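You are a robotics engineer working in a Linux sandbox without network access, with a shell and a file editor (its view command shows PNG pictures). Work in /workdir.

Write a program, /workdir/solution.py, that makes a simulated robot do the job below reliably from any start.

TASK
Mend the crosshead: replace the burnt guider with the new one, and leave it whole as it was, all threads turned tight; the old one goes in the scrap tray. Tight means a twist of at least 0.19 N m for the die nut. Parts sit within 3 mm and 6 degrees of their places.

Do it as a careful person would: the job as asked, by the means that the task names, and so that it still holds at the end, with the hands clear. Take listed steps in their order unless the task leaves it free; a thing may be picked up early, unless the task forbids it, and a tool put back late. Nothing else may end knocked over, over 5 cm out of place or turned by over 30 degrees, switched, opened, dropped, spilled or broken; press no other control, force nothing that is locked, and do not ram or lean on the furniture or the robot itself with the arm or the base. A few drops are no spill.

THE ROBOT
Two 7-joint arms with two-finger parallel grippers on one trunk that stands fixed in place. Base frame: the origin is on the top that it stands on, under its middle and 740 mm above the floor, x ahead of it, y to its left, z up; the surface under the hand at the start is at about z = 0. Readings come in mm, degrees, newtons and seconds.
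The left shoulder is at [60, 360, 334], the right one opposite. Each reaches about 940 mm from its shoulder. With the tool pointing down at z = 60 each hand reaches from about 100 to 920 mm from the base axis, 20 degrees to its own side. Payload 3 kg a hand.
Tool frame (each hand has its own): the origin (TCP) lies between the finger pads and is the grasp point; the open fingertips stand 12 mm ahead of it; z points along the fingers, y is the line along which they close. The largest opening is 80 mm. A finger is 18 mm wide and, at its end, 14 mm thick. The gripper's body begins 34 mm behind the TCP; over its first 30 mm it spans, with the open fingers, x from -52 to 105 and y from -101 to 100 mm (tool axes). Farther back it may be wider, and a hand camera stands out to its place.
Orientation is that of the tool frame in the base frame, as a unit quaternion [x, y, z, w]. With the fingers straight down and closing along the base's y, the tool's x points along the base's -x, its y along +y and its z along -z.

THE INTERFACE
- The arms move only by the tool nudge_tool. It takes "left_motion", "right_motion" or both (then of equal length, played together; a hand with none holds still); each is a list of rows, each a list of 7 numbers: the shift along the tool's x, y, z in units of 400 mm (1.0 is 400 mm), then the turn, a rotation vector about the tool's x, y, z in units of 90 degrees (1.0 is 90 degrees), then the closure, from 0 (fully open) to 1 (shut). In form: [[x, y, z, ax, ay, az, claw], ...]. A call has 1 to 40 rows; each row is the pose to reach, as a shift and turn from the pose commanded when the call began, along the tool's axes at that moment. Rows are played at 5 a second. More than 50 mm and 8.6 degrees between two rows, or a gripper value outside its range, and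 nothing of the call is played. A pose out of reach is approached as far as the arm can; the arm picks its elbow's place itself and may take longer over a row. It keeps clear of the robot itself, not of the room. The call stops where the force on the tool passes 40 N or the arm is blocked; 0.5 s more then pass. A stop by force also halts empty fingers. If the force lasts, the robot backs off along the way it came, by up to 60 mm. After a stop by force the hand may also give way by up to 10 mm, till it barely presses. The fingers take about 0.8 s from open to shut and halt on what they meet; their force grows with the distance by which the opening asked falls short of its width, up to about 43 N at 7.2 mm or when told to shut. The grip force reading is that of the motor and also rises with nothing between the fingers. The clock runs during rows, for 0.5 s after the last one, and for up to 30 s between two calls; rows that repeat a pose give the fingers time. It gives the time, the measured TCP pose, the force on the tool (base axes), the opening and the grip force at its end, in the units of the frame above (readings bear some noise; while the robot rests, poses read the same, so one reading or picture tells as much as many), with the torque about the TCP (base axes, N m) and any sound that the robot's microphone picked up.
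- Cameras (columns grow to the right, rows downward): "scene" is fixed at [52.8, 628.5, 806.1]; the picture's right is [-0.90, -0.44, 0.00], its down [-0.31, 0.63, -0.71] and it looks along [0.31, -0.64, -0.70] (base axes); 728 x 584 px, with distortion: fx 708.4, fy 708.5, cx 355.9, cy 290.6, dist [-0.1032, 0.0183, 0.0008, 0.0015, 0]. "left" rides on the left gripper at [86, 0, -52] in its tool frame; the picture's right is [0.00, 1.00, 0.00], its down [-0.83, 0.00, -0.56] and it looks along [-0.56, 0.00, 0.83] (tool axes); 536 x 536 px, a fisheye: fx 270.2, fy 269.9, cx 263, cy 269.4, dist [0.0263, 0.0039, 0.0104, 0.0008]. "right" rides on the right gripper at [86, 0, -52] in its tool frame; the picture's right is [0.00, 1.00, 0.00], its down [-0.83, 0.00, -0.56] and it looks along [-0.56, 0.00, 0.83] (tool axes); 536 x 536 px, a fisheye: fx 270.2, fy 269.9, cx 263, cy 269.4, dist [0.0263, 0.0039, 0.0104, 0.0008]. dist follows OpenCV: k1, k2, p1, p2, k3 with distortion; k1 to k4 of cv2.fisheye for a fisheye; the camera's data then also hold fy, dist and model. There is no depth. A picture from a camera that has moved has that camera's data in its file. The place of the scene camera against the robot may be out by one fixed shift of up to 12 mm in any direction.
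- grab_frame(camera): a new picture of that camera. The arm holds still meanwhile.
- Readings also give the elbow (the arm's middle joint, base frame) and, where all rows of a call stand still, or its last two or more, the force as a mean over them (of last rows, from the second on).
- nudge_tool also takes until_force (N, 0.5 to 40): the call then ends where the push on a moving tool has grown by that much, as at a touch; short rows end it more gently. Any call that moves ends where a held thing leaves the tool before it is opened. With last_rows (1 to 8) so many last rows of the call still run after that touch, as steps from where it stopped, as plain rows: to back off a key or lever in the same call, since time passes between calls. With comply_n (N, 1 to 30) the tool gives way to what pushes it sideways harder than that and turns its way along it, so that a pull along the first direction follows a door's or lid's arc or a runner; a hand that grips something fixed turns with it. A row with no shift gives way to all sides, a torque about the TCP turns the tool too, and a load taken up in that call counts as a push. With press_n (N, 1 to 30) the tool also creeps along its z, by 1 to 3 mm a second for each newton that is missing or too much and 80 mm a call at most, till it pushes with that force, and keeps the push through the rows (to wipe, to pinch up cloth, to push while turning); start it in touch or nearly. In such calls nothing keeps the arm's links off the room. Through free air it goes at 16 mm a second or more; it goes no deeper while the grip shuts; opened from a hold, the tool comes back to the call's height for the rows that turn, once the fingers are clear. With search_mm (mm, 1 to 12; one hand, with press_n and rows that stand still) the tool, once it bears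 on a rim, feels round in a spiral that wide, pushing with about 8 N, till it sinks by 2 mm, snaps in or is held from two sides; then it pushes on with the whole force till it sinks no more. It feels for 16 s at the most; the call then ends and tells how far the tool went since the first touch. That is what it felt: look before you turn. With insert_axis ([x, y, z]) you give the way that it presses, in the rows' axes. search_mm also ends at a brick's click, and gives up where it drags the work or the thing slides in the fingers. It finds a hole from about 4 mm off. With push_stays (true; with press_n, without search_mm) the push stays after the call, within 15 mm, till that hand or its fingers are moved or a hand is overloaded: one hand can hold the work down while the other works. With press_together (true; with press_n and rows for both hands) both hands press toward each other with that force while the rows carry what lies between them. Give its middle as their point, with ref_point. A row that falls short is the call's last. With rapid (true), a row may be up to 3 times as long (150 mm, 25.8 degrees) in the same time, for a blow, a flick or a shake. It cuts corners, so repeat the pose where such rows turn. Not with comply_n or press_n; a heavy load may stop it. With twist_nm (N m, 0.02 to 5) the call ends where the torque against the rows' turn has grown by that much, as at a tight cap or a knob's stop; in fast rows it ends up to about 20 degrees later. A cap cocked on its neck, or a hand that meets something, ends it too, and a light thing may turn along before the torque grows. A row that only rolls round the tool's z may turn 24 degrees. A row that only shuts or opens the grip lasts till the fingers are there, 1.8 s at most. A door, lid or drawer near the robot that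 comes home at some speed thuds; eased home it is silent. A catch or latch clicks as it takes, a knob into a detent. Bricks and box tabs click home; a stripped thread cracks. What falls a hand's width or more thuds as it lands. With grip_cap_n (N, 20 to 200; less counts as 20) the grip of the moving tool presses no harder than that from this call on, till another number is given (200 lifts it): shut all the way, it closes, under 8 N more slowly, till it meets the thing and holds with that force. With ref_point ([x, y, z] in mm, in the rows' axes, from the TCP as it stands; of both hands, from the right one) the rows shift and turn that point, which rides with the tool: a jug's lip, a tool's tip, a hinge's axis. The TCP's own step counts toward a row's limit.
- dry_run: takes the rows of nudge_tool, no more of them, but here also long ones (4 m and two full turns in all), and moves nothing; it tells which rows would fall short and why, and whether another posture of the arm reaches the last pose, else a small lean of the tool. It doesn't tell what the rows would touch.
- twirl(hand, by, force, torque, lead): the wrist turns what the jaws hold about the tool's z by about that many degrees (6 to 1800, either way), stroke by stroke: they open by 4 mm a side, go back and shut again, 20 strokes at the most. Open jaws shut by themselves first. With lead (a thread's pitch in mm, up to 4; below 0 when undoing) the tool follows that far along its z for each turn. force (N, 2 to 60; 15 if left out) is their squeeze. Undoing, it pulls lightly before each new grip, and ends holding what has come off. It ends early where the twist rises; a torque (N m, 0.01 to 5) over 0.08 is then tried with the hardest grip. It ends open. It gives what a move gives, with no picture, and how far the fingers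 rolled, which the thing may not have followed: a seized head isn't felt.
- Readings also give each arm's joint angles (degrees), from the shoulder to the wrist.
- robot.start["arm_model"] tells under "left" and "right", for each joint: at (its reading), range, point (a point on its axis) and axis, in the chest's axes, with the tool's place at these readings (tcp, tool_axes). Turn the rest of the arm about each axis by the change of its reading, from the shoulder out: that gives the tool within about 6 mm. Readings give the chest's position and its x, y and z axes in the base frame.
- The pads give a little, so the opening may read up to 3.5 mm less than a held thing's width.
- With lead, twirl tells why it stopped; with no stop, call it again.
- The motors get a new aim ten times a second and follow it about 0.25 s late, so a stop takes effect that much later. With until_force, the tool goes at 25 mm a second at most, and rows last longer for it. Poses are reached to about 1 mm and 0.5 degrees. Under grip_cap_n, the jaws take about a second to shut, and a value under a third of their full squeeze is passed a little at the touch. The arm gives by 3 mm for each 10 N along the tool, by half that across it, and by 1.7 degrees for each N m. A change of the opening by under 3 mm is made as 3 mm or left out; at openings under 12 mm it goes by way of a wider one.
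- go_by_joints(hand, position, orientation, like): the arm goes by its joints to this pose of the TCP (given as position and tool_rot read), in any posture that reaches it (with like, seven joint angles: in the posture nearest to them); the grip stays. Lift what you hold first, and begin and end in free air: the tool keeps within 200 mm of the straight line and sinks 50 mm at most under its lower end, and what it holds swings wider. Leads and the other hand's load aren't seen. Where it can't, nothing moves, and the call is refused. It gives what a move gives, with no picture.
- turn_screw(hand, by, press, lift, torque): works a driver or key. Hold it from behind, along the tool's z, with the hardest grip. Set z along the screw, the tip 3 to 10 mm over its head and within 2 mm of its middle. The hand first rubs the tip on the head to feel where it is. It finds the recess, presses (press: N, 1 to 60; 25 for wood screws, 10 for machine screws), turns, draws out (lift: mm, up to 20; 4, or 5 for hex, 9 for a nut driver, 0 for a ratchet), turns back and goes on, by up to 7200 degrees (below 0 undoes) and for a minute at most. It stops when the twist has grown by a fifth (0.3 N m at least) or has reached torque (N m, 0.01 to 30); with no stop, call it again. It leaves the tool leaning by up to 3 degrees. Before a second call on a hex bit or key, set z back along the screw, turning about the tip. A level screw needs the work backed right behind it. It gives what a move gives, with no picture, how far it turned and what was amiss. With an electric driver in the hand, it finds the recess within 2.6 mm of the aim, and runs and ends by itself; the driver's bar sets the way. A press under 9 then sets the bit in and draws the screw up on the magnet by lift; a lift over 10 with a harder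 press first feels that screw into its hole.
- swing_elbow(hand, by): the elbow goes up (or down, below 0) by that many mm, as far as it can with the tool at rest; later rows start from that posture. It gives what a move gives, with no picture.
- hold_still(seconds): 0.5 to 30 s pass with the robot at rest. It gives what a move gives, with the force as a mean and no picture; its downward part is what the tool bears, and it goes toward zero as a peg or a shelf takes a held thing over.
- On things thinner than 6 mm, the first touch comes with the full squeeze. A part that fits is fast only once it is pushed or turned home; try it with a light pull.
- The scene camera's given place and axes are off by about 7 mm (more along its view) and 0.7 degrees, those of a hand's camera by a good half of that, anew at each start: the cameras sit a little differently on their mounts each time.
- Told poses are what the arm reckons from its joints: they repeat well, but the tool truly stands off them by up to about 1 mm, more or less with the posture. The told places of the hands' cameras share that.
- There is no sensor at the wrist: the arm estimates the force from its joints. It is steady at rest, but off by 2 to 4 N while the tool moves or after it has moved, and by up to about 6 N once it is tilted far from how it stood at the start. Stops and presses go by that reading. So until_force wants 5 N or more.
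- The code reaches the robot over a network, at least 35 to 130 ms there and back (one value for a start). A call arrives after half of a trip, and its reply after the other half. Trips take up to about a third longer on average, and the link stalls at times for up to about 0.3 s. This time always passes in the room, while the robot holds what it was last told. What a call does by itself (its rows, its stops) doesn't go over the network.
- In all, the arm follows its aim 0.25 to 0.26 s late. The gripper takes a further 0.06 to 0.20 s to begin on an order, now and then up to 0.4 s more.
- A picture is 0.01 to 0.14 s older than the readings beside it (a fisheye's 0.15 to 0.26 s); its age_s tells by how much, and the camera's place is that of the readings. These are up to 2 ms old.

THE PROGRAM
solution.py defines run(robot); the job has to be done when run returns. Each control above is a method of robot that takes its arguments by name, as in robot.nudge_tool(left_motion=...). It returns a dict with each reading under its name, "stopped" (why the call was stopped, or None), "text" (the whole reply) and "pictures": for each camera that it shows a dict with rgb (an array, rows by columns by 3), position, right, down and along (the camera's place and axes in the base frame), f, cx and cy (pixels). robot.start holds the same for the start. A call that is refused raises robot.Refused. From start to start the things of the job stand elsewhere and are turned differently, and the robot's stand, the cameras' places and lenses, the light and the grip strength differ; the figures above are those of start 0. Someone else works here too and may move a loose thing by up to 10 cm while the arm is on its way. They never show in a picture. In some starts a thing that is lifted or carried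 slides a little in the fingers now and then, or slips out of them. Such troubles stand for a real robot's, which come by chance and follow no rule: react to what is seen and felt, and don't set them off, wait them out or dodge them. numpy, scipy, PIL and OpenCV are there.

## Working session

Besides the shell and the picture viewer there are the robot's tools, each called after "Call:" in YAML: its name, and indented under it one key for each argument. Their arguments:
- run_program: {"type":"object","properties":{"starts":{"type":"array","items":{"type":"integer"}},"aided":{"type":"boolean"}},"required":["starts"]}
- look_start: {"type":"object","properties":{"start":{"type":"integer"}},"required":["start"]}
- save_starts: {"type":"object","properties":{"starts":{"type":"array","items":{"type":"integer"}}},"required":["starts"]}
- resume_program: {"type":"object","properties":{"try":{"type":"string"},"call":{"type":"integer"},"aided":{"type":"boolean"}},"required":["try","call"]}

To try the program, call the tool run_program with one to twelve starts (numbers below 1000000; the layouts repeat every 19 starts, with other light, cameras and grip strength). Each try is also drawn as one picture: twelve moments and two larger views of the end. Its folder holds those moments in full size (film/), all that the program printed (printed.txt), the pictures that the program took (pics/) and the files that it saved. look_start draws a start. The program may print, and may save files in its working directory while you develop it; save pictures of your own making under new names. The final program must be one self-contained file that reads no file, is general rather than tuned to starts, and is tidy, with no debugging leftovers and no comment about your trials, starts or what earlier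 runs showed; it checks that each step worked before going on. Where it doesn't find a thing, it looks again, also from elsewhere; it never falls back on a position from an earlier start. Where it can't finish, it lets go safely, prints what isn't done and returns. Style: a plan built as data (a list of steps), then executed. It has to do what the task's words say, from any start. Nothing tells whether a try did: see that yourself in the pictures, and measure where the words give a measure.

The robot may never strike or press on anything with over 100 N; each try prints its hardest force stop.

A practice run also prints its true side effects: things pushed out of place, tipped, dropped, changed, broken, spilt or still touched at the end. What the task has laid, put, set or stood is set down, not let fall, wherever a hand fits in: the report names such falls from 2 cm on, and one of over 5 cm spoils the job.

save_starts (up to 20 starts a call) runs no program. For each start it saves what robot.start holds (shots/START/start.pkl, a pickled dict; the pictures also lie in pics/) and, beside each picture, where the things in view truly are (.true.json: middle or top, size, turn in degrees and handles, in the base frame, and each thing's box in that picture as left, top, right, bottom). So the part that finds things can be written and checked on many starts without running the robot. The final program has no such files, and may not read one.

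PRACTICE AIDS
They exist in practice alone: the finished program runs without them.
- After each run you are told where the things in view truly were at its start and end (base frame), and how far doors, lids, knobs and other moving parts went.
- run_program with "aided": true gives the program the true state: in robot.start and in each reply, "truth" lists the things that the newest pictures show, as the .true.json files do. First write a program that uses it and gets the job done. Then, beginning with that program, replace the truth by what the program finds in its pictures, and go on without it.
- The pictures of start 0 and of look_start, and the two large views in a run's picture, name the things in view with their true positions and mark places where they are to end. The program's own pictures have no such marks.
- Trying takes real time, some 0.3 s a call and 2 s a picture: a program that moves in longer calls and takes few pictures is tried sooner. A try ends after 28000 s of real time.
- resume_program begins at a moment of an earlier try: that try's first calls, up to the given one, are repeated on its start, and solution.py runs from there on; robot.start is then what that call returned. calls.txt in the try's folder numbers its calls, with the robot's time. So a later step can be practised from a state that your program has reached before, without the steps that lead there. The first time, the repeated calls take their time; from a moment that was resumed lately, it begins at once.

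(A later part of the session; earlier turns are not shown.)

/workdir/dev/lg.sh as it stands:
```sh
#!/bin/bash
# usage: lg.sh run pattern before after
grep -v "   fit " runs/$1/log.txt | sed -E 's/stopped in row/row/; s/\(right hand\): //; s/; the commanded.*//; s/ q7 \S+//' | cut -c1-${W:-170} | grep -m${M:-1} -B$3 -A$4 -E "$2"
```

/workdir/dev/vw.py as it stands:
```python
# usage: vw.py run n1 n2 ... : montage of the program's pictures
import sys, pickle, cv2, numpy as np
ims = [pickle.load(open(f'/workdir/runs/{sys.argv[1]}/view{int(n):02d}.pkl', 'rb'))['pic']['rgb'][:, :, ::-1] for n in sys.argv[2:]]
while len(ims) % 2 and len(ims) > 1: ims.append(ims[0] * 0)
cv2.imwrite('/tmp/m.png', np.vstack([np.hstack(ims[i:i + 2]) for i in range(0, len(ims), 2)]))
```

Call:
run_program:
  starts: [100,101,102,103,104,105,106,107,108,109,110,111]
  aided: true

```text
start 100: the program ran to its end; ended at 365 s after 222 calls; force stops 0; side effects: none; picture: runs/021_start100/film.png
truly, at the start (base frame, mm): new guider middle [301.0, 36.0, 25.0], turned -127.0 degrees; crosshead die middle [305.0, 150.0, 130.0], turned -90.0 degrees; pressure ring middle [305.0, 150.0, 139.0], turned -90.0 degrees; die nut middle [305.0, 150.0, 115.0], turned -90.0 degrees; scrap top [364.0, -88.0, 4.0], turned -112.0 degrees; scrap tray middle [364.0, -88.0, 18.0], turned -112.0 degrees; leaflet middle [509.0, 241.0, 133.0], turned -81.0 degrees
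truly, at the end (base frame, mm): new guider middle [305.0, 149.0, 99.0], turned 146.0 degrees; crosshead die middle [305.0, 149.0, 130.0], turned -90.0 degrees; pressure ring middle [305.0, 149.0, 139.0], turned -90.0 degrees; die nut middle [305.0, 150.0, 115.0], turned -97.0 degrees; burnt guider middle [364.0, -89.0, 29.0], turned -73.0 degrees; scrap top [364.0, -88.0, 4.0], turned -112.0 degrees; leaflet middle [509.0, 241.0, 133.0], turned -81.0 degrees; scrap tray middle [364.0, -88.0, 18.0], turned -112.0 degrees
Trying again: the new guider has slipped from the fingers.
The crosshead is mended.
cpu 35 calls 222 pics 28

start 101: the program ran to its end; ended at 452 s after 224 calls; force stops 0; side effects: none; picture: runs/021_start101/film.png
truly, at the start (base frame, mm): new guider middle [270.0, -140.0, 25.0], turned 21.0 degrees; crosshead die middle [255.0, 100.0, 130.0], turned -90.0 degrees; pressure ring middle [255.0, 100.0, 139.0], turned -90.0 degrees; die nut middle [255.0, 100.0, 115.0], turned -90.0 degrees; scrap top [358.0, -43.0, 4.0], turned -158.0 degrees; leaflet middle [591.0, 107.0, 133.0], turned -87.0 degrees; scrap tray middle [358.0, -43.0, 18.0], turned -158.0 degrees
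truly, at the end (base frame, mm): new guider middle [255.0, 100.0, 99.0], turned -24.0 degrees; die carrier middle [255.0, 100.0, 103.0], turned -90.0 degrees; crosshead die middle [256.0, 100.0, 130.0], turned -89.0 degrees; pressure ring middle [256.0, 100.0, 139.0], turned -96.0 degrees; die nut middle [400.0, 199.0, 36.0], turned 61.0 degrees; burnt guider middle [357.0, -44.0, 29.0], turned -121.0 degrees; scrap top [358.0, -43.0, 4.0], turned -158.0 degrees; leaflet middle [591.0, 107.0, 133.0], turned -87.0 degrees; scrap tray middle [358.0, -43.0, 18.0], turned -158.0 degrees
Trying again: the die nut has slipped from the fingers.
Trying again: the die nut cannot be gripped where it seems to be.
Trying again: the die nut does not go down on its seat.
Trying again: the die nut does not go down on its seat.
Trying again: the die nut does not go down on its seat.
Trying again: the die nut does not go down on its seat.
Trying again: the die nut does not go down on its seat.
Trying again: the die nut does not go down on its seat.
Trying again: the die nut does not go down on its seat.
Stopped: the die nut does not go down on its seat. Not done: put on the die nut; tighten the die nut; withdraw.
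cpu 60 calls 224 pics 34

start 102: the program ran to its end; ended at 335 s after 191 calls; force stops 1, the hardest at 40 N; side effects: none; picture: runs/021_start102/film.png
truly, at the start (base frame, mm): new guider middle [193.0, 61.0, 25.0], turned 117.0 degrees; crosshead die middle [205.0, 150.0, 130.0], turned -90.0 degrees; pressure ring middle [205.0, 150.0, 139.0], turned -90.0 degrees; die nut middle [205.0, 150.0, 115.0], turned -90.0 degrees; scrap top [300.0, -116.0, 4.0], turned -59.0 degrees; leaflet middle [416.0, 261.0, 133.0], turned -73.0 degrees
truly, at the end (base frame, mm): crosshead die middle [205.0, 150.0, 130.0], turned -85.0 degrees; pressure ring middle [205.0, 151.0, 139.0], turned -85.0 degrees; die nut middle [205.0, 150.0, 115.0], turned -95.0 degrees; burnt guider middle [300.0, -117.0, 29.0], turned -151.0 degrees; scrap top [300.0, -116.0, 4.0], turned -59.0 degrees; leaflet middle [416.0, 261.0, 133.0], turned -73.0 degrees; scrap tray middle [300.0, -116.0, 18.0], turned -59.0 degrees
The crosshead is mended.
cpu 29 calls 191 pics 23

start 103: the program ran to its end; ended at 311 s after 187 calls; force stops 0; side effects: none; picture: runs/021_start103/film.png
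truly, at the start (base frame, mm): new guider middle [358.0, -66.0, 25.0], turned -134.0 degrees; crosshead die middle [305.0, 50.0, 130.0], turned -90.0 degrees; pressure ring middle [305.0, 50.0, 139.0], turned -90.0 degrees; die nut middle [305.0, 50.0, 115.0], turned -90.0 degrees; scrap top [349.0, -205.0, 4.0], turned -89.0 degrees; leaflet middle [620.0, 38.0, 133.0], turned -78.0 degrees; scrap tray middle [349.0, -205.0, 18.0], turned -89.0 degrees
truly, at the end (base frame, mm): new guider middle [305.0, 50.0, 99.0], turned -119.0 degrees; crosshead die middle [305.0, 50.0, 130.0], turned -89.0 degrees; pressure ring middle [304.0, 49.0, 139.0], turned -89.0 degrees; die nut middle [305.0, 50.0, 115.0], turned -96.0 degrees; burnt guider middle [349.0, -205.0, 29.0], turned -165.0 degrees; scrap top [349.0, -205.0, 4.0], turned -89.0 degrees; leaflet middle [620.0, 38.0, 133.0], turned -78.0 degrees; scrap tray middle [349.0, -205.0, 18.0], turned -89.0 degrees
The crosshead is mended.
cpu 25 calls 187 pics 23

start 104: the program ran to its end; ended at 358 s after 214 calls; force stops 0; side effects: none; picture: runs/021_start104/film.png
truly, at the start (base frame, mm): new guider middle [343.0, 72.0, 25.0], turned -161.0 degrees; crosshead die middle [255.0, 200.0, 130.0], turned -90.0 degrees; pressure ring middle [255.0, 200.0, 139.0], turned -90.0 degrees; die nut middle [255.0, 200.0, 115.0], turned -90.0 degrees; scrap top [89.0, 122.0, 4.0], turned 12.0 degrees; leaflet middle [545.0, 186.0, 133.0], turned -107.0 degrees
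truly, at the end (base frame, mm): new guider middle [255.0, 200.0, 99.0], turned -161.0 degrees; crosshead die middle [256.0, 200.0, 130.0], turned -88.0 degrees; pressure ring middle [256.0, 199.0, 139.0], turned -88.0 degrees; die nut middle [255.0, 200.0, 115.0], turned -91.0 degrees; burnt guider middle [110.0, 124.0, 29.0], turned -76.0 degrees; scrap top [89.0, 122.0, 4.0], turned 12.0 degrees; scrap tray middle [89.0, 122.0, 18.0], turned 12.0 degrees; leaflet middle [545.0, 186.0, 133.0], turned -107.0 degrees
The crosshead is mended.
cpu 27 calls 214 pics 23

start 105: the program ran to its end; ended at 318 s after 186 calls; force stops 0; side effects: none; picture: runs/021_start105/film.png
truly, at the start (base frame, mm): new guider middle [454.0, 121.0, 25.0], turned 0.0 degrees; crosshead die middle [305.0, 150.0, 130.0], turned -90.0 degrees; pressure ring middle [305.0, 150.0, 139.0], turned -90.0 degrees; die nut middle [305.0, 150.0, 115.0], turned -90.0 degrees; scrap top [415.0, -111.0, 4.0], turned 102.0 degrees; leaflet middle [626.0, 34.0, 133.0], turned -95.0 degrees; scrap tray middle [415.0, -111.0, 18.0], turned 102.0 degrees
truly, at the end (base frame, mm): new guider middle [305.0, 150.0, 99.0], turned -16.0 degrees; crosshead die middle [305.0, 150.0, 130.0], turned -90.0 degrees; pressure ring middle [305.0, 149.0, 139.0], turned -90.0 degrees; die nut middle [305.0, 150.0, 115.0], turned -55.0 degrees; burnt guider middle [415.0, -112.0, 29.0], turned -150.0 degrees; scrap top [415.0, -111.0, 4.0], turned 102.0 degrees; leaflet middle [626.0, 34.0, 133.0], turned -95.0 degrees; scrap tray middle [415.0, -111.0, 18.0], turned 102.0 degrees
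The crosshead is mended.
cpu 27 calls 186 pics 23

start 106: the program ran to its end; ended at 380 s after 189 calls; force stops 0; side effects: none; picture: runs/021_start106/film.png
truly, at the start (base frame, mm): new guider middle [359.0, -11.0, 9.0], turned 1.0 degrees; crosshead die middle [305.0, 100.0, 130.0], turned -90.0 degrees; pressure ring middle [305.0, 100.0, 139.0], turned -90.0 degrees; die nut middle [305.0, 100.0, 115.0], turned -90.0 degrees; scrap top [172.0, -68.0, 4.0], turned -85.0 degrees; leaflet middle [629.0, 16.0, 133.0], turned -93.0 degrees
truly, at the end (base frame, mm): new guider middle [359.0, -11.0, 9.0], turned 1.0 degrees; die carrier middle [380.0, -142.0, 18.0], turned -119.0 degrees; crosshead die middle [380.0, -142.0, 45.0], turned -119.0 degrees; pressure ring middle [380.0, -142.0, 54.0], turned -119.0 degrees; die nut middle [161.0, 79.0, 36.0], turned -72.0 degrees; burnt guider middle [174.0, -69.0, 29.0], turned -45.0 degrees; scrap top [172.0, -68.0, 4.0], turned -85.0 degrees; leaflet middle [629.0, 16.0, 133.0], turned -93.0 degrees; scrap tray middle [172.0, -68.0, 18.0], turned -85.0 degrees
Trying again: the new guider cannot be gripped where it seems to be.
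Trying again: the new guider cannot be gripped where it seems to be.
Trying again: the new guider cannot be gripped where it seems to be.
Trying again: the new guider cannot be gripped where it seems to be.
Trying again: the new guider cannot be gripped where it seems to be.
Trying again: the new guider cannot be gripped where it seems to be.
Trying again: the new guider cannot be gripped where it seems to be.
Trying again: the new guider cannot be gripped where it seems to be.
Stopped: the new guider cannot be gripped where it seems to be. Not done: fit the new guider; fit the die carrier; fit the die; fit the pressure ring; put on the die nut; tighten the die nut; withdraw.
cpu 101 calls 189 pics 40

start 107: the program ran to its end; ended at 440 s after 297 calls; force stops 2, the hardest at 40 N; side effects: none; picture: runs/021_start107/film.png
truly, at the start (base frame, mm): new guider middle [186.0, 153.0, 25.0], turned 48.0 degrees; crosshead die middle [255.0, 200.0, 130.0], turned -90.0 degrees; pressure ring middle [255.0, 200.0, 139.0], turned -90.0 degrees; die nut middle [255.0, 200.0, 115.0], turned -90.0 degrees; scrap top [330.0, -11.0, 4.0], turned -66.0 degrees; leaflet middle [579.0, 154.0, 133.0], turned -100.0 degrees; scrap tray middle [330.0, -11.0, 18.0], turned -66.0 degrees
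truly, at the end (base frame, mm): new guider middle [255.0, 200.0, 99.0], turned 109.0 degrees; crosshead die middle [255.0, 200.0, 130.0], turned -88.0 degrees; pressure ring middle [255.0, 200.0, 139.0], turned -89.0 degrees; die nut middle [255.0, 200.0, 115.0], turned 126.0 degrees; burnt guider middle [329.0, -13.0, 29.0], turned -150.0 degrees; scrap top [330.0, -11.0, 4.0], turned -66.0 degrees; scrap tray middle [330.0, -11.0, 18.0], turned -66.0 degrees; leaflet middle [579.0, 154.0, 133.0], turned -100.0 degrees
Trying again: the die nut has slipped from the fingers.
Stopped: the die nut does not get tight. Not done: tighten the die nut; withdraw.
cpu 26 calls 297 pics 24

start 108: the program ran to its end; ended at 314 s after 187 calls; force stops 0; side effects: none; picture: runs/021_start108/film.png
truly, at the start (base frame, mm): new guider middle [151.0, -37.0, 25.0], turned 126.0 degrees; crosshead die middle [255.0, 50.0, 130.0], turned -90.0 degrees; pressure ring middle [255.0, 50.0, 139.0], turned -90.0 degrees; die nut middle [255.0, 50.0, 115.0], turned -90.0 degrees; scrap top [321.0, -98.0, 4.0], turned -173.0 degrees; leaflet middle [579.0, 65.0, 133.0], turned -94.0 degrees
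truly, at the end (base frame, mm): crosshead die middle [255.0, 50.0, 130.0], turned -85.0 degrees; pressure ring middle [255.0, 51.0, 139.0], turned -85.0 degrees; die nut middle [255.0, 50.0, 115.0], turned -102.0 degrees; burnt guider middle [323.0, -97.0, 29.0], turned -105.0 degrees; scrap top [321.0, -98.0, 4.0], turned -173.0 degrees; scrap tray middle [321.0, -98.0, 18.0], turned -173.0 degrees; leaflet middle [579.0, 65.0, 133.0], turned -94.0 degrees
The crosshead is mended.
cpu 25 calls 187 pics 23

start 109: the program ran to its end; ended at 552 s after 263 calls; force stops 0; side effects: none; picture: runs/021_start109/film.png
truly, at the start (base frame, mm): new guider middle [427.0, 66.0, 25.0], turned -155.0 degrees; crosshead die middle [305.0, 150.0, 130.0], turned -90.0 degrees; pressure ring middle [305.0, 150.0, 139.0], turned -90.0 degrees; die nut middle [305.0, 150.0, 115.0], turned -90.0 degrees; scrap top [364.0, -118.0, 4.0], turned -60.0 degrees; leaflet middle [605.0, 119.0, 133.0], turned -82.0 degrees
truly, at the end (base frame, mm): new guider middle [305.0, 150.0, 99.0], turned -140.0 degrees; die carrier middle [293.0, 90.0, 31.0], turned -85.0 degrees; crosshead die middle [152.0, -4.0, 13.0], turned 18.0 degrees; pressure ring middle [501.0, 55.0, 19.0], turned 11.0 degrees; die nut middle [160.0, 59.0, 36.0], turned -56.0 degrees; burnt guider middle [363.0, -119.0, 29.0], turned -135.0 degrees; scrap top [364.0, -118.0, 4.0], turned -60.0 degrees; leaflet middle [605.0, 119.0, 133.0], turned -82.0 degrees; scrap tray middle [364.0, -118.0, 18.0], turned -60.0 degrees
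Trying again: the die pack has slipped from the fingers.
Trying again: the die carrier cannot be gripped where it seems to be.
Trying again: the die carrier cannot be gripped where it seems to be.
Trying again: the die carrier cannot be gripped where it seems to be.
Trying again: the die carrier cannot be gripped where it seems to be.
Trying again: the die carrier cannot be gripped where it seems to be.
Trying again: the die carrier cannot be gripped where it seems to be.
Trying again: the die carrier cannot be gripped where it seems to be.
Trying again: the die carrier cannot be gripped where it seems to be.
Stopped: the die carrier cannot be gripped where it seems to be. Not done: fit the die carrier; fit the die; fit the pressure ring; put on the die nut; tighten the die nut; withdraw.
cpu 199 calls 263 pics 61

start 110: the program ran to its end; ended at 299 s after 201 calls; force stops 0; side effects: none; picture: runs/021_start110/film.png
truly, at the start (base frame, mm): new guider middle [146.0, -116.0, 25.0], turned -142.0 degrees; crosshead die middle [255.0, 0.0, 130.0], turned -90.0 degrees; pressure ring middle [255.0, 0.0, 139.0], turned -90.0 degrees; die nut middle [255.0, 0.0, 115.0], turned -90.0 degrees; scrap top [322.0, -249.0, 4.0], turned -89.0 degrees; leaflet middle [560.0, -79.0, 133.0], turned -100.0 degrees
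truly, at the end (base frame, mm): crosshead die middle [255.0, 0.0, 130.0], turned -83.0 degrees; pressure ring middle [255.0, -1.0, 139.0], turned -87.0 degrees; die nut middle [255.0, 0.0, 115.0], turned -102.0 degrees; burnt guider middle [322.0, -248.0, 29.0], turned -165.0 degrees; scrap top [322.0, -249.0, 4.0], turned -89.0 degrees; leaflet middle [560.0, -79.0, 133.0], turned -100.0 degrees; scrap tray middle [322.0, -249.0, 18.0], turned -89.0 degrees
Trying again: the die nut has slipped from the fingers.
The crosshead is mended.
cpu 25 calls 201 pics 23

start 111: the program ran to its end; ended at 309 s after 194 calls; force stops 0; side effects: none; picture: runs/021_start111/film.png
truly, at the start (base frame, mm): new guider middle [99.0, -186.0, 25.0], turned 130.0 degrees; crosshead die middle [255.0, 50.0, 130.0], turned -90.0 degrees; pressure ring middle [255.0, 50.0, 139.0], turned -90.0 degrees; die nut middle [255.0, 50.0, 115.0], turned -90.0 degrees; scrap top [287.0, -119.0, 4.0], turned 108.0 degrees; leaflet middle [516.0, 141.0, 133.0], turned -98.0 degrees
truly, at the end (base frame, mm): crosshead die middle [255.0, 49.0, 130.0], turned -85.0 degrees; pressure ring middle [255.0, 49.0, 139.0], turned -87.0 degrees; die nut middle [255.0, 50.0, 115.0], turned -88.0 degrees; burnt guider middle [288.0, -120.0, 29.0], turned -149.0 degrees; scrap top [287.0, -119.0, 4.0], turned 108.0 degrees; scrap tray middle [287.0, -119.0, 18.0], turned 108.0 degrees; leaflet middle [516.0, 141.0, 133.0], turned -98.0 degrees
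The crosshead is mended.
cpu 28 calls 194 pics 23
```

```bash
cd /workdir && for r in 100 101 107 109 110; do echo "=== $r"; W=210 dev/lg.sh 021_start$r "has slipped" 8 1; done
```

```text
=== 100
  #91 r t159.4 n9  p[301.4, 36.7, 92.6] y90 p0.0 F[-0.4, 0.5, -0.3] Mz0.04 w45.8 f0.0  ['head pan, tilt: [4.5, 62.9]']
  #92 picture 13
    near new guider P([301.4  37.3   0. ] y0 p0.0) 0.62
  #93 r t160.6 n2  p[301.3, 37.2, 93.0] y90 p0.0 F[-0.6, 0.8, -0.2] Mz0.09 w45.8 f0.2  ['head pan, tilt: [4.5, 62.9]']
  #94 r t163.8 n3 {'until_force': 8} p[301.5, 36.9, 32.6] y90 p-0.0 F[-1.1, 0.4, -0.5] Mz0.15 w45.8 f0.0  ['head pan, tilt: [4.5, 62.9]']
  #95 r t165.4 n1 {'grip_cap_n': 200} p[301.6, 37.1, 32.7] y90 p0.0 F[-1.3, -0.2, 2.1] Mz0.15 w16.8 f43.2  ['head pan, tilt: [4.5, 62.9]']
  #96 r t166.8 n5  p[301.4, 36.9, 112.8] y90 p-0.1 F[-1.5, 2.6, 1.5] Mz0.01 w0.0 f33.6 row 5 the held thing left the tool
      T new guider [277, 32, 9] y-83 t90
!! Trying again: the new guider has slipped from the fingers.
>> recover  the new guider has slipped from the fingers
=== 101
  #46 r t99.2 n2 {'until_force': 12} p[256.4, 99.7, 146.5] y-138 p0.3 F[-0.8, -1.1, -3.7] Mz0.06 w51.8 f28.3  
      T die nut [257, 100, 133] y14 t1
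  #47 r t101.0 n6  p[256.2, 99.7, 206.7] y-138 p0.2 F[-1.6, 1.3, -3.9] Mz0.14 w51.8 f28.0  
      T die nut [257, 101, 193] y14 t1
>> park 
    placing  P([400. 200.   0.] y0 p0.0) -> P([400.  200.   49.7] y105 p0.0)
  #50 r t104.9 n22  p[376.6, 185.1, 235.0] y123 p0.1 F[-1.4, -1.3, 0.4] Mz0.08 w15.0 f0.1 row 15 the held thing left the tool
      T die nut [454, 262, 36] y-13 t180
!! Trying again: the die nut has slipped from the fingers.
>> recover  the die nut has slipped from the fingers
=== 107
  #42 r t86.6 n1  p[256.1, 199.7, 136.3] y-134 p0.2 F[0.1, 0.3, -0.1] Mz-0.24 w62.0 f0.1  
  #43 r t89.2 n10  p[256.1, 199.2, 135.9] y6 p0.1 F[0.5, 0.7, -1.1] Mz-0.19 w62.0 f0.0  
  #44 r t90.7 n1  p[256.0, 200.1, 135.9] y6 p0.1 F[1.5, 4.7, -1.2] Mz-0.13 w51.9 f30.8  
  #45 r t94.2 n15  p[255.3, 199.1, 136.6] y-134 p-0.2 F[-2.1, 0.2, -1.5] Mz-0.31 w51.9 f31.6  
  #46 r t95.3 n2 {'until_force': 12} p[255.9, 198.9, 146.7] y-134 p-0.2 F[-1.5, -0.3, -4.7] Mz-0.31 w51.9 f30.6  
      T die nut [256, 199, 133] y11 t0
  #47 r t96.8 n5  p[255.9, 199.1, 206.0] y-134 p-0.2 F[0.4, 0.3, -0.3] Mz-0.27 w9.4 f0.2 row 5 the held thing left the tool
      T die nut [255, 200, 123] y13 t0
!! Trying again: the die nut has slipped from the fingers.
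>> recover  the die nut has slipped from the fingers
=== 109
  #61 r t123.3 n3 {'until_force': 8} p[306.1, 150.2, 116.2] y105 p-0.1 F[1.1, 0.0, 0.1] Mz0.11 w65.9 f0.1  
  #62 r t124.5 n1 {'grip_cap_n': 200} p[305.6, 150.2, 116.2] y105 p-0.1 F[-0.1, -0.1, 0.5] Mz0.11 w37.8 f26.6  
  #63 r t126.1 n5  p[305.9, 149.8, 164.2] y105 p-0.1 F[0.0, 1.0, -4.6] Mz0.08 w37.5 f27.5  
      T die carrier [306, 150, 149] y-84 t1; crosshead die [306, 149, 176] y-84 t1; pressure ring [306, 149, 185] y-86 t1
>> park 
    placing  P([ 480. -220.    0.] y0 p0.0) -> P([ 480.  -220.    30.5] y60 p0.0)
  #66 r t128.5 n17  p[357.2, 40.6, 185.3] y92 p-0.3 F[0.7, 1.0, -1.0] Mz0.16 w0.0 f18.6 row 6 the held thing left the tool
      T die carrier [293, 90, 31] y-85 t90; crosshead die [215, 23, 13] y-176 t109; pressure ring [488, 49, 20] y-133 t79
!! Trying again: the die pack has slipped from the fingers.
>> recover  the die pack has slipped from the fingers
=== 110
  #147 r t207.2 n3 {'until_force': 8} p[301.6, 159.4, 50.0] y120 p-0.0 F[-0.7, 0.1, -0.2] Mz0.08 w79.8 f0.1  
  #148 r t208.8 n1 {'grip_cap_n': 200} p[301.3, 159.1, 50.0] y120 p0.0 F[-1.6, -0.3, -0.3] Mz0.07 w51.9 f25.2  
  #149 r t210.4 n5  p[301.1, 159.0, 130.8] y120 p-0.0 F[0.0, 0.0, -4.9] Mz-0.08 w51.9 f24.8  
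      T die nut [302, 158, 117] y-89 t0
>> insert  die nut
    placing  P([254.    0.3  87. ] y0 p0.0) -> P([254.    0.3 137. ] y105 p0.0)
  #152 r t213.6 n12  p[254.9, 1.4, 218.2] y105 p0.1 F[0.4, 0.6, 0.8] Mz0.04 w0.0 f19.2 row 12 the held thing left the tool
      T die nut [255, 0, 123] y-102 t0
!! Trying again: the die nut has slipped from the fingers.
>> recover  the die nut has slipped from the fingers
```

```bash
cd /workdir && W=200 dev/lg.sh 021_start102 "passed its limit" 5 4; echo; W=200 M=2 dev/lg.sh 021_start107 "passed its limit" 3 2; echo; W=200 dev/lg.sh 021_start107 "step 12" 0 34 | cut -c1-150
```

```text
    fit_load  die pack P([  0.    0.  -30.5] y0 p-0.0) True -> Fit([ 0.9  0.4  0.  -1. ] m0.61)
    fit_load  die pack P([  0.    0.  -30.5] y0 p-0.0) False -> Fit([ 0.4  0.5  0.5 -1.5] m0.64)
    is_bare   [ 420. -220.    0.] -> True
  #68 r t140.3 n4  p[420.8, -221.0, 58.3] y75 p1.2 F[0.3, -0.4, -1.8] Mz-0.08 w37.6 f29.4  ['head pan, tilt: [2.8, 67.1]']
      T die carrier [421, -221, 46] y-135 t1; crosshead die [421, -220, 73] y-135 t1; pressure ring [421, -220, 82] y-135 t1
  #69 r t142.3 n2 {'until_force': 6} p[420.2, -221.4, 30.4] y75 p1.2 F[-0.8, -0.2, -2.7] Mz-0.16 w38.0 f28.8 row 2 the force on the tool passed its limit at 40 N (the readings are from after the stop)
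      T die carrier [420, -221, 18] y-135 t1; crosshead die [420, -221, 45] y-135 t1; pressure ring [420, -221, 54] y-135 t1
  #70 r t143.5 n1  p[420.3, -221.3, 30.3] y75 p1.2 F[-0.7, 0.0, 0.8] Mz-0.15 w51.8 f0.1  ['head pan, tilt: [2.8, 67.1]']
  #71 r t144.9 n4  p[420.2, -221.2, 93.1] y75 p1.2 F[0.6, 2.9, -0.9] Mz-0.12 w51.8 f0.0  ['head pan, tilt: [2.8, 67.1]']
==== step 4 take off the die (after call 71, t 144.9)

  #57 r t110.0 n2  p[256.4, 199.4, 197.0] y6 p-0.2 F[-0.4, -1.1, -1.3] Mz-0.23 w72.5 f0.1  
  #58 r t113.2 n3 {'until_force': 8} p[255.4, 199.4, 137.4] y6 p0.3 F[0.1, -0.8, -0.8] Mz-0.1 w72.5 f0.1  
  #59 r t114.8 n1 {'grip_cap_n': 200} p[255.4, 199.9, 137.2] y6 p0.3 F[0.6, 3.7, -0.7] Mz-0.18 w51.9 f31.3  
  #60 r t118.0 n15  p[256.2, 199.9, 137.9] y177 p-0.1 F[-0.1, -0.4, -0.3] Mz-0.42 w51.9 f31.1 row 14 the force on the tool passed its limit at 40 N (the readings are from after the stop); the command 
  #61 r t119.0 n2 {'until_force': 12} p[256.2, 199.9, 137.9] y177 p-0.1 F[-0.2, -0.4, -0.2] Mz-0.37 w51.9 f30.8 row 2 the force on the tool changed by as much as was asked
  #62 r t120.0 n2  p[256.2, 199.9, 137.9] y177 p-0.1 F[-0.2, -0.8, -0.2] Mz-0.42 w51.9 f31.6  
  #63 r t121.0 n1  p[256.2, 199.9, 137.8] y177 p-0.1 F[-1.0, -0.1, -0.4] Mz-0.39 w61.6 f0.0  
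  #64 r t123.1 n8  p[255.9, 199.9, 138.1] y5 p0.3 F[-0.1, -0.1, -1.6] Mz-0.37 w61.6 f0.1  
  #65 r t124.2 n1  p[256.2, 200.1, 138.1] y6 p0.3 F[0.7, 0.1, -1.3] Mz-0.41 w51.9 f30.6  
  #66 r t125.4 n15  p[256.4, 200.6, 138.2] y27 p0.3 F[-1.3, 0.6, 1.0] Mz-0.22 w51.9 f31.0 row 3 the force on the tool passed its limit at 40 N (the readings are from after the stop); the commande 
  #67 r t126.5 n2 {'until_force': 12} p[256.5, 200.6, 138.2] y27 p0.3 F[-0.9, 1.1, 0.8] Mz-0.26 w51.9 f31.0 row 2 the force on the tool changed by as much as was asked
  #68 r t127.4 n2  p[256.5, 200.6, 138.2] y27 p0.3 F[-0.7, 0.9, 0.8] Mz-0.26 w51.9 f30.8  

==== step 12 tighten the die nut (after call 173, t 273.1)
  #175 r t277.4 n17  p[255.7, 199.2, 197.6] y-134 p-0.0 F[0.4, -0.6, 0.2] Mz-0.29 w71.8 f0.1  
  #176 picture 24
    sight_head   -> P([256.1 199.5   0. ] y0 p0.0)
  #177 r t278.4 n2  p[255.6, 199.2, 197.6] y-134 p-0.0 F[0.4, -0.6, 0.2] Mz-0.29 w71.8 f0.0  
  #178 r t281.6 n3 {'until_force': 8} p[256.8, 199.7, 137.1] y-134 p0.0 F[0.7, -0.3, -1.1] Mz-0.23 w71.8 f0.2  
  #179 r t283.3 n1 {'grip_cap_n': 28} p[255.6, 200.5, 137.2] y-134 p0.1 F[-2.6, 4.0, -1.5] Mz-0.17 w51.9 f31.0  
  #180 r t287.6 n15 {'twist_nm': 0.33} p[254.6, 199.9, 136.2] y6 p0.1 F[-4.5, -1.8, -0.8] Mz-0.3 w51.5 f31.2  
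  #181 r t289.4 n1  p[254.6, 199.9, 136.2] y6 p-0.0 F[0.4, 0.3, -2.0] Mz-0.34 w61.6 f0.0  
  #182 r t292.2 n11  p[256.5, 199.4, 135.9] y-134 p0.1 F[-1.4, 1.2, -1.2] Mz-0.35 w61.6 f0.0  
  #183 r t293.8 n1  p[255.3, 200.4, 135.8] y-134 p0.0 F[-4.2, 3.5, -1.1] Mz-0.27 w51.9 f30.5  
  #184 r t299.0 n15 {'twist_nm': 0.33} p[254.8, 199.9, 134.9] y6 p0.1 F[-5.4, -2.4, -0.2] Mz-0.15 w51.9 f30.7  
      T die nut [255, 200, 120] y49 t0
  #185 r t300.4 n1  p[254.8, 199.9, 134.9] y6 p0.1 F[0.1, 0.2, -0.6] Mz-0.11 w61.6 f0.1  
  #186 r t303.2 n11  p[257.2, 200.0, 134.7] y-134 p0.1 F[-0.2, 0.8, -1.1] Mz-0.26 w61.6 f0.1  
  #187 r t304.7 n1  p[256.0, 200.9, 135.0] y-134 p0.0 F[-1.0, 3.3, -0.8] Mz-0.32 w51.9 f31.1  
  #188 r t309.4 n15 {'twist_nm': 0.33} p[254.1, 199.9, 133.7] y6 p0.1 F[-7.4, -2.4, 0.2] Mz-0.29 w51.9 f30.7  
  #189 r t311.2 n1  p[254.1, 199.8, 133.7] y6 p0.1 F[-0.3, 0.2, -1.0] Mz-0.24 w61.6 f0.1  
  #190 r t313.8 n10  p[256.9, 199.6, 134.0] y-134 p-0.0 F[0.6, -0.9, -1.3] Mz-0.18 w61.6 f0.0  
  #191 r t315.2 n1  p[256.4, 201.1, 133.9] y-134 p0.0 F[-1.9, 2.7, -1.0] Mz-0.19 w51.9 f31.2  
  #192 r t318.8 n15 {'twist_nm': 0.33} p[253.8, 199.7, 132.8] y5 p0.1 F[-7.3, -1.7, 1.3] Mz-0.26 w51.9 f30.2  
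  #193 r t320.6 n1  p[253.8, 199.7, 132.7] y5 p0.1 F[0.3, 0.1, -0.4] Mz-0.16 w62.0 f0.0  
  #194 r t323.3 n11  p[256.8, 199.9, 132.7] y-134 p0.2 F[0.3, -1.0, -0.6] Mz-0.33 w62.0 f0.0  
  #195 r t324.8 n1  p[255.6, 200.6, 132.8] y-134 p0.2 F[-2.4, 4.8, 0.1] Mz-0.33 w51.9 f31.0  
  #196 r t328.8 n15 {'twist_nm': 0.33} p[254.4, 199.9, 131.6] y6 p0.1 F[-8.1, -2.7, 0.9] Mz-0.11 w51.9 f30.9  
  #197 r t330.1 n1  p[254.4, 199.8, 131.5] y6 p-0.0 F[-0.5, -0.2, -0.7] Mz-0.06 w61.6 f0.1  
  #198 r t332.7 n10  p[256.6, 199.8, 131.6] y-134 p-0.1 F[0.1, 0.3, -1.1] Mz-0.28 w61.6 f0.1  
  #199 r t334.4 n1  p[255.7, 200.3, 131.2] y-134 p0.0 F[-1.9, 3.5, -1.7] Mz-0.25 w51.9 f31.4  
  #200 r t337.9 n15 {'twist_nm': 0.33} p[254.9, 199.9, 130.0] y6 p-0.0 F[-5.2, -1.2, -0.2] Mz-0.21 w51.9 f30.8  
      T die nut [255, 200, 115] y-110 t0
  #201 r t339.3 n1  p[255.0, 199.9, 130.0] y6 p-0.0 F[-0.1, 0.8, -0.8] Mz-0.14 w62.0 f0.0  
  #202 r t341.8 n10  p[256.7, 200.2, 130.5] y-134 p0.1 F[0.1, 1.5, -1.1] Mz-0.23 w62.0 f0.0  
  #203 r t343.3 n1  p[256.1, 200.7, 130.0] y-134 p-0.2 F[-1.3, 5.5, -1.9] Mz-0.37 w51.9 f30.5  
  #204 r t347.5 n28 {'twist_nm': 0.33} p[255.5, 198.8, 129.6] y107 p0.2 F[-1.5, -0.7, -0.1] Mz-0.47 w51.9 f30.9 row 17 the torque grew by the amount a
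  #205 r t348.5 n2  p[255.5, 198.8, 129.6] y106 p0.3 F[0.2, -0.6, 0.1] Mz0.11 w51.9 f30.6  
```

```bash
cd /workdir && W=200 dev/lg.sh 021_start107 "#204 r" 0 42 | cut -d' ' -f3,5-6,9- | cut -c1-120; echo; for r in 100 102 103 104 105 108 110 111; do echo -n "$r: "; grep -B14 twist_home runs/021_start$r/log.txt | grep -A20 "twist_nm" | grep -oE "Mz\S+|-> \S+| y-?[0-9]+ " | tr '\n' ' ' | tail -c 230; echo; done; grep -o "T die nut.*" runs/021_start107/log.txt | tail -8
```

```text
#204 t347.5 n28 p[255.5, 198.8, 129.6] y107 p0.2 F[-1.5, -0.7, -0.1] Mz-0.47 w51.9 f30.9 row 17 the torque grew by the a
#205 t348.5 n2 198.8, 129.6] y106 p0.3 F[0.2, -0.6, 0.1] Mz0.11 w51.9 f30.6  
#206 t349.4 n2 198.8, 129.6] y104 p0.3 F[0.3, -0.8, -1.2] Mz0.06 w51.9 f31.2  
#207 t350.4 n2 198.8, 129.6] y103 p0.2 F[0.6, -0.9, -1.1] Mz0.08 w51.9 f31.0  
#208 t351.3 n2 198.8, 129.6] y101 p0.2 F[-0.1, -0.9, -0.8] Mz0.04 w51.9 f30.8  
#209 t352.3 n2 198.8, 129.6] y101 p0.2 F[0.1, -0.6, -0.5] Mz0.26 w51.9 f31.1  
#210 t353.2 n2 198.6, 129.6] y99 p0.2 F[0.3, -0.4, -0.7] Mz0.21 w51.9 f31.3  
#211 t354.2 n2 199.0, 129.6] y97 p0.2 F[0.9, 0.8, -0.6] Mz0.24 w51.9 f30.8  
#212 t355.1 n2 198.9, 129.6] y96 p0.2 F[0.8, -0.7, -0.9] Mz0.21 w51.9 f30.9  
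#213 t356.1 n2 198.9, 129.5] y94 p0.2 F[0.5, -1.1, -0.5] Mz0.25 w51.5 f30.5  
 twist_home 
#214 t357.4 n1 199.0, 129.5] y93 p0.2 F[0.4, 0.3, -0.6] Mz-0.13 w61.6 f0.1  
#215 t359.2 n6 198.6, 130.0] y-135 p-0.1 F[-0.7, 0.2, -0.5] Mz-0.28 w61.6 f0.1  
#216 t360.6 n1 199.4, 129.8] y-135 p-0.1 F[-3.0, 2.7, -0.4] Mz-0.39 w51.9 f31.2  
#217 t361.6 n28 p[254.8, 199.6, 129.9] y-139 p-0.1 F[-1.7, -2.2, 1.0] Mz-0.46 w51.9 f31.2 row 3 the torque grew by the a
#218 t362.5 n2 199.6, 129.9] y-140 p-0.1 F[-0.4, -0.9, 0.6] Mz0.23 w51.9 f30.6  
#219 t363.5 n2 199.6, 129.9] y-142 p-0.1 F[-0.9, -1.3, -0.5] Mz-0.06 w51.9 f30.9  
#220 t364.4 n2 199.6, 129.9] y-143 p-0.1 F[0.1, 1.3, -2.2] Mz0.34 w51.9 f31.5  
#221 t365.4 n2 199.5, 129.9] y-144 p-0.1 F[0.2, -1.4, -1.3] Mz0.5 w51.9 f30.7  
#222 t366.3 n2 199.4, 129.9] y-146 p-0.2 F[0.8, -1.4, -0.6] Mz0.17 w51.9 f31.5  
#223 t367.3 n2 199.6, 129.9] y-148 p-0.2 F[-1.7, -2.4, -0.1] Mz-0.12 w51.9 f31.0  
#224 t368.2 n2 199.8, 130.0] y-149 p-0.3 F[-0.8, -0.8, 0.0] Mz-0.15 w51.9 f30.7  
#225 t369.2 n2 199.8, 130.0] y-151 p-0.2 F[0.1, -0.3, -0.6] Mz0.2 w51.5 f30.4  
#226 t370.1 n2 199.8, 130.1] y-152 p-0.2 F[0.8, -0.3, -0.9] Mz0.52 w51.9 f30.5  
 twist_home 
#227 t371.1 n1 199.7, 130.0] y-153 p-0.2 F[0.9, -0.2, -0.9] Mz-0.21 w61.6 f0.0  
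#228 t371.8 n1 199.9, 130.3] y-135 p-0.1 F[-1.7, 0.2, -1.9] Mz-0.29 w61.6 f0.0  
#229 t373.3 n1 199.8, 130.1] y-135 p-0.1 F[-1.0, 1.3, -1.8] Mz-0.16 w51.9 f31.0  
#230 t374.1 n28 p[255.0, 199.8, 130.1] y-136 p-0.0 F[-0.2, 1.6, -1.3] Mz-0.28 w51.9 f31.0 row 2 the torque grew by the a
#231 t375.1 n2 199.8, 130.1] y-137 p-0.0 F[0.4, -0.8, -0.2] Mz-0.08 w51.9 f31.2  
#232 t376.0 n2 199.8, 130.1] y-138 p-0.0 F[-0.8, 1.9, -2.4] Mz-0.03 w51.9 f30.7  
#233 t377.0 n2 199.8, 130.1] y-140 p-0.0 F[-0.3, -0.3, -2.1] Mz0.04 w51.9 f30.8  
#234 t377.9 n2 199.8, 130.1] y-141 p-0.0 F[-0.7, 0.4, -1.6] Mz0.11 w51.9 f30.9  
#235 t378.9 n2 199.9, 130.1] y-142 p-0.0 F[0.1, -0.2, -1.9] Mz0.39 w51.9 f31.1  
#236 t379.8 n2 199.7, 130.1] y-144 p-0.0 F[-0.9, 1.6, -2.3] Mz0.34 w51.9 f31.1  
#237 t380.8 n2 199.9, 130.1] y-145 p-0.1 F[0.8, 1.6, -1.9] Mz0.23 w51.9 f30.8  
#238 t381.7 n2 199.8, 130.5] y-147 p-0.1 F[1.5, 1.5, -0.3] Mz0.1 w51.9 f31.6  
#239 t382.7 n2 199.9, 130.5] y-149 p-0.1 F[0.0, -0.2, 0.4] Mz0.13 w51.9 f31.1  
 twist_home 
#240 t383.8 n1 199.8, 130.4] y-149 p-0.1 F[-0.3, -0.3, 0.1] Mz-0.38 w61.6 f0.0  
#241 t384.6 n1 199.2, 130.6] y-135 p0.1 F[-0.5, -0.2, -1.2] Mz-0.17 w61.6 f0.1  
#242 t385.7 n1 199.4, 130.5] y-135 p0.0 F[0.3, -1.9, -0.3] Mz-0.1 w51.9 f30.9  
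#243 t386.6 n28 p[254.4, 199.3, 130.7] y-138 p-0.0 F[0.5, -0.9, 0.5] Mz-0.35 w51.9 f30.8 row 2 the torque grew by the am

100:  Mz0.19 -> False  y-140  Mz0.07  y-140  Mz0.18  y-1  Mz0.15  y-1  Mz0.16  y-140  Mz-0.06  y-141  Mz0.04  y-0  Mz0.0  y-0  Mz-0.02  y-140  Mz0.09  y-141  Mz-0.05  y-162  Mz-0.03  y-163  Mz0.31  y-164  Mz0.47  y-166  Mz0.48 -> True 
102:  y9  Mz0.01  y23   y9  Mz-0.03  y-130  Mz0.04  y-130  Mz-0.08  y111  Mz-0.23  y110  Mz0.3  y109  Mz0.46  y108  Mz0.38  y107  Mz0.34  y105  Mz0.26  y104  Mz0.44  y102  Mz0.45  y101  Mz0.35 -> True 
103:  y-6  Mz-0.09  y-6  Mz0.11  y-145  Mz-0.02  y-146  Mz-0.12  y-6  Mz-0.04  y22   y-6  Mz0.11  y-145  Mz0.01  y-146  Mz0.02  y93  Mz-0.21  y93  Mz0.31  y91  Mz0.49  y90  Mz0.41 -> True 
104: 6  Mz0.0  y155  Mz0.18  y153  Mz-0.11 -> False  y153  Mz-0.12  y-134  Mz-0.13  y-134  Mz-0.1  y30  Mz-0.14  y29  Mz0.3  y28  Mz0.14  y26  Mz0.2  y25  Mz0.23  y23  Mz0.22  y22  Mz0.22  y20  Mz0.12  y19  Mz0.29  y17  Mz0.44 -> True 
105:  y-1  Mz0.07  y-1  Mz-0.03  y-140  Mz0.02  y-140  Mz0.02  y-1  Mz0.09  y63   y-1  Mz0.05  y-140  Mz-0.04  y-140  Mz0.02  y106  Mz-0.11  y105  Mz0.38  y103  Mz0.43  y102  Mz0.44 -> True 
108:  y-0  Mz0.01  y-0  Mz0.04  y-140  Mz-0.12  y-141  Mz-0.04  y-0  Mz0.03  y19   y-0  Mz0.07  y-140  Mz-0.01  y-141  Mz0.0  y101  Mz-0.27  y100  Mz0.37  y99  Mz0.36  y98  Mz0.28  y97  Mz0.71 -> True 
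110:  y-3  Mz-0.08  y-3  Mz-0.06  y-143  Mz-0.01  y-143  Mz0.05  y-3  Mz-0.12  y19   y-3  Mz-0.14  y-143  Mz-0.07  y-143  Mz-0.11  y95  Mz-0.4  y95  Mz0.19  y94  Mz0.52  y92  Mz0.59 -> True 
111:  y-1  Mz0.23  y-1  Mz0.19  y-140  Mz0.1  y-140  Mz0.21  y0  Mz0.13  y33   y0  Mz0.12  y-140  Mz-0.01  y-141  Mz0.05  y97  Mz-0.12  y96  Mz0.33  y95  Mz0.32  y94  Mz0.83 -> True 
T die nut [400, 139, 64] y113 t0
T die nut [400, 140, 36] y114 t0
T die nut [400, 140, 117] y113 t0
T die nut [255, 200, 203] y128 t0
T die nut [256, 198, 191] y128 t0
T die nut [255, 200, 123] y128 t0
T die nut [255, 200, 120] y49 t0
T die nut [255, 200, 115] y-110 t0
```

```bash
cd /workdir && W=200 dev/lg.sh 021_start107 "#68 r" 0 12 | cut -c1-150; grep -E "anywhere|near |choose_grasp|picture|>>|!!" runs/021_start101/log.txt | sed -n '12,48p' | cut -c1-170; grep -E "anywhere|find_slab" runs/021_start106/log.txt | head -8 | cut -c1-170; python dev/vw.py 021_start101 7 8 9 10
```

```text
  #68 r t127.4 n2  p[256.5, 200.6, 138.2] y27 p0.3 F[-0.7, 0.9, 0.8] Mz-0.26 w51.9 f30.8  
  #69 r t128.3 n1  p[256.5, 200.6, 138.2] y27 p0.3 F[-1.0, 1.1, 0.7] Mz-0.25 w62.0 f0.0  
  #70 r t129.1 n1  p[256.5, 200.7, 138.2] y5 p0.3 F[-0.8, 0.4, -2.0] Mz-0.21 w62.0 f0.0  
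  #71 r t130.8 n1  p[256.4, 200.5, 138.3] y6 p0.2 F[-0.7, 0.2, -1.4] Mz-0.27 w51.9 f30.9  
  #72 r t134.3 n15  p[255.4, 199.8, 138.7] y-134 p-0.8 F[-1.9, -1.8, -1.5] Mz-0.22 w51.9 f31.0  
  #73 r t135.4 n2 {'until_force': 12} p[256.0, 200.1, 147.4] y-134 p-0.3 F[0.3, 0.2, -4.5] Mz-0.25 w51.9 f30.7  
      T die nut [257, 201, 132] y-125 t1
  #74 r t137.2 n6  p[255.7, 200.8, 210.2] y-134 p-0.5 F[1.4, -0.5, -5.9] Mz-0.24 w51.9 f30.9  
      T die nut [256, 201, 194] y-125 t1
>> park 
    placing  P([400. 140.   0.] y0 p0.0) -> P([400.  140.   51.7] y105 p0.0)
  #77 r t142.9 n23  p[399.8, 139.5, 131.8] y105 p-0.3 F[-0.1, 0.4, -4.6] Mz-0.3 w51.9 f30.9  
      T die nut [400, 138, 116] y114 t1
>> retrieve  die nut
>> search   [376.6 185.1 235. ]
  #56 picture 7
  #59 picture 8
  #62 picture 9
  #65 picture 10
    anywhere die nut -> P([455.9 261.6  72. ] y0 p180.0) 0.64
>> take  die pack
    choose_grasp  die pack P([255.9 100.3  85. ] y-0 p0.0) -> G(P([255.9 100.3 115.5] y120 p0.0) o66 held P([  0.    0.  -30.5] y0 p-0.0))
  #69 picture 11
>> park 
  #77 picture 12
>> take  burnt guider
    choose_grasp  burnt guider P([255.9 100.3  74. ] y-0 p0.0) -> G(P([255.9 100.3 106. ] y120 p0.0) o46 held P([  0.   0. -32.] y0 p-0.0))
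  #85 picture 13
  #93 picture 14
  #98 picture 15
    near burnt guider P([357.1 -43.8   4. ] y90 p0.0) 0.81
>> take  new guider
    choose_grasp  new guider P([ 270.8 -141.6   -0. ] y0 p0.0) -> G(P([ 270.8 -141.6   32. ] y165 p0.0) o46 held P([  0.   0. -32.] y0 p0.0))
  #102 picture 16
    near new guider P([ 270.6 -140.    -0. ] y0 p0.0) 0.58
>> insert  new guider
  #110 picture 17
  #117 picture 18
>> take  die pack
    choose_grasp  die pack P([419.8 100.9   0. ] y150 p0.0) -> G(P([419.8 100.9  30.5] y150 p0.0) o66 held P([  0.    0.  -30.5] y0 p0.0))
  #121 picture 19
    near die pack P([420.1 101.    0. ] y150 p0.0) 0.67
>> insert  die pack
  #129 picture 20
  #136 picture 21
>> take  die nut
    choose_grasp  die nut P([455.9 261.6  72. ] y0 p180.0) -> None
!! Trying again: the die nut cannot be gripped where it seems to be.
>> recover  the die nut cannot be gripped where it seems to be
>> retrieve  die nut
    find_slab   red  None -> P([175.2 -67.6   0. ] y-85 p0.0) 0.80
    find_slab   white  None -> P([254.7 -95.5   0. ] y-90 p0.0) 0.74
    anywhere new guider -> P([359.1  13.8   9. ] y270 p90.0) 0.82
    find_slab   red  P([175.2 -67.6   0. ] y-85 p0.0) -> P([172.7 -68.3   0. ] y-86 p0.0) 0.73
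    find_slab   red  P([172.7 -68.3   0. ] y-86 p0.0) -> P([172.4 -67.3   0. ] y-86 p0.0) 0.59
    find_slab   white  P([254.7 -95.5   0. ] y-90 p0.0) -> P([255.1 -96.5   0. ] y-90 p0.0) 0.81
    find_slab   red  P([172.4 -67.3   0. ] y-86 p0.0) -> P([172.6 -66.6   0. ] y-85 p0.0) 0.58
    find_slab   white  P([255.1 -96.5   0. ] y-90 p0.0) -> P([255.2 -95.    0. ] y-90 p0.0) 0.80
```

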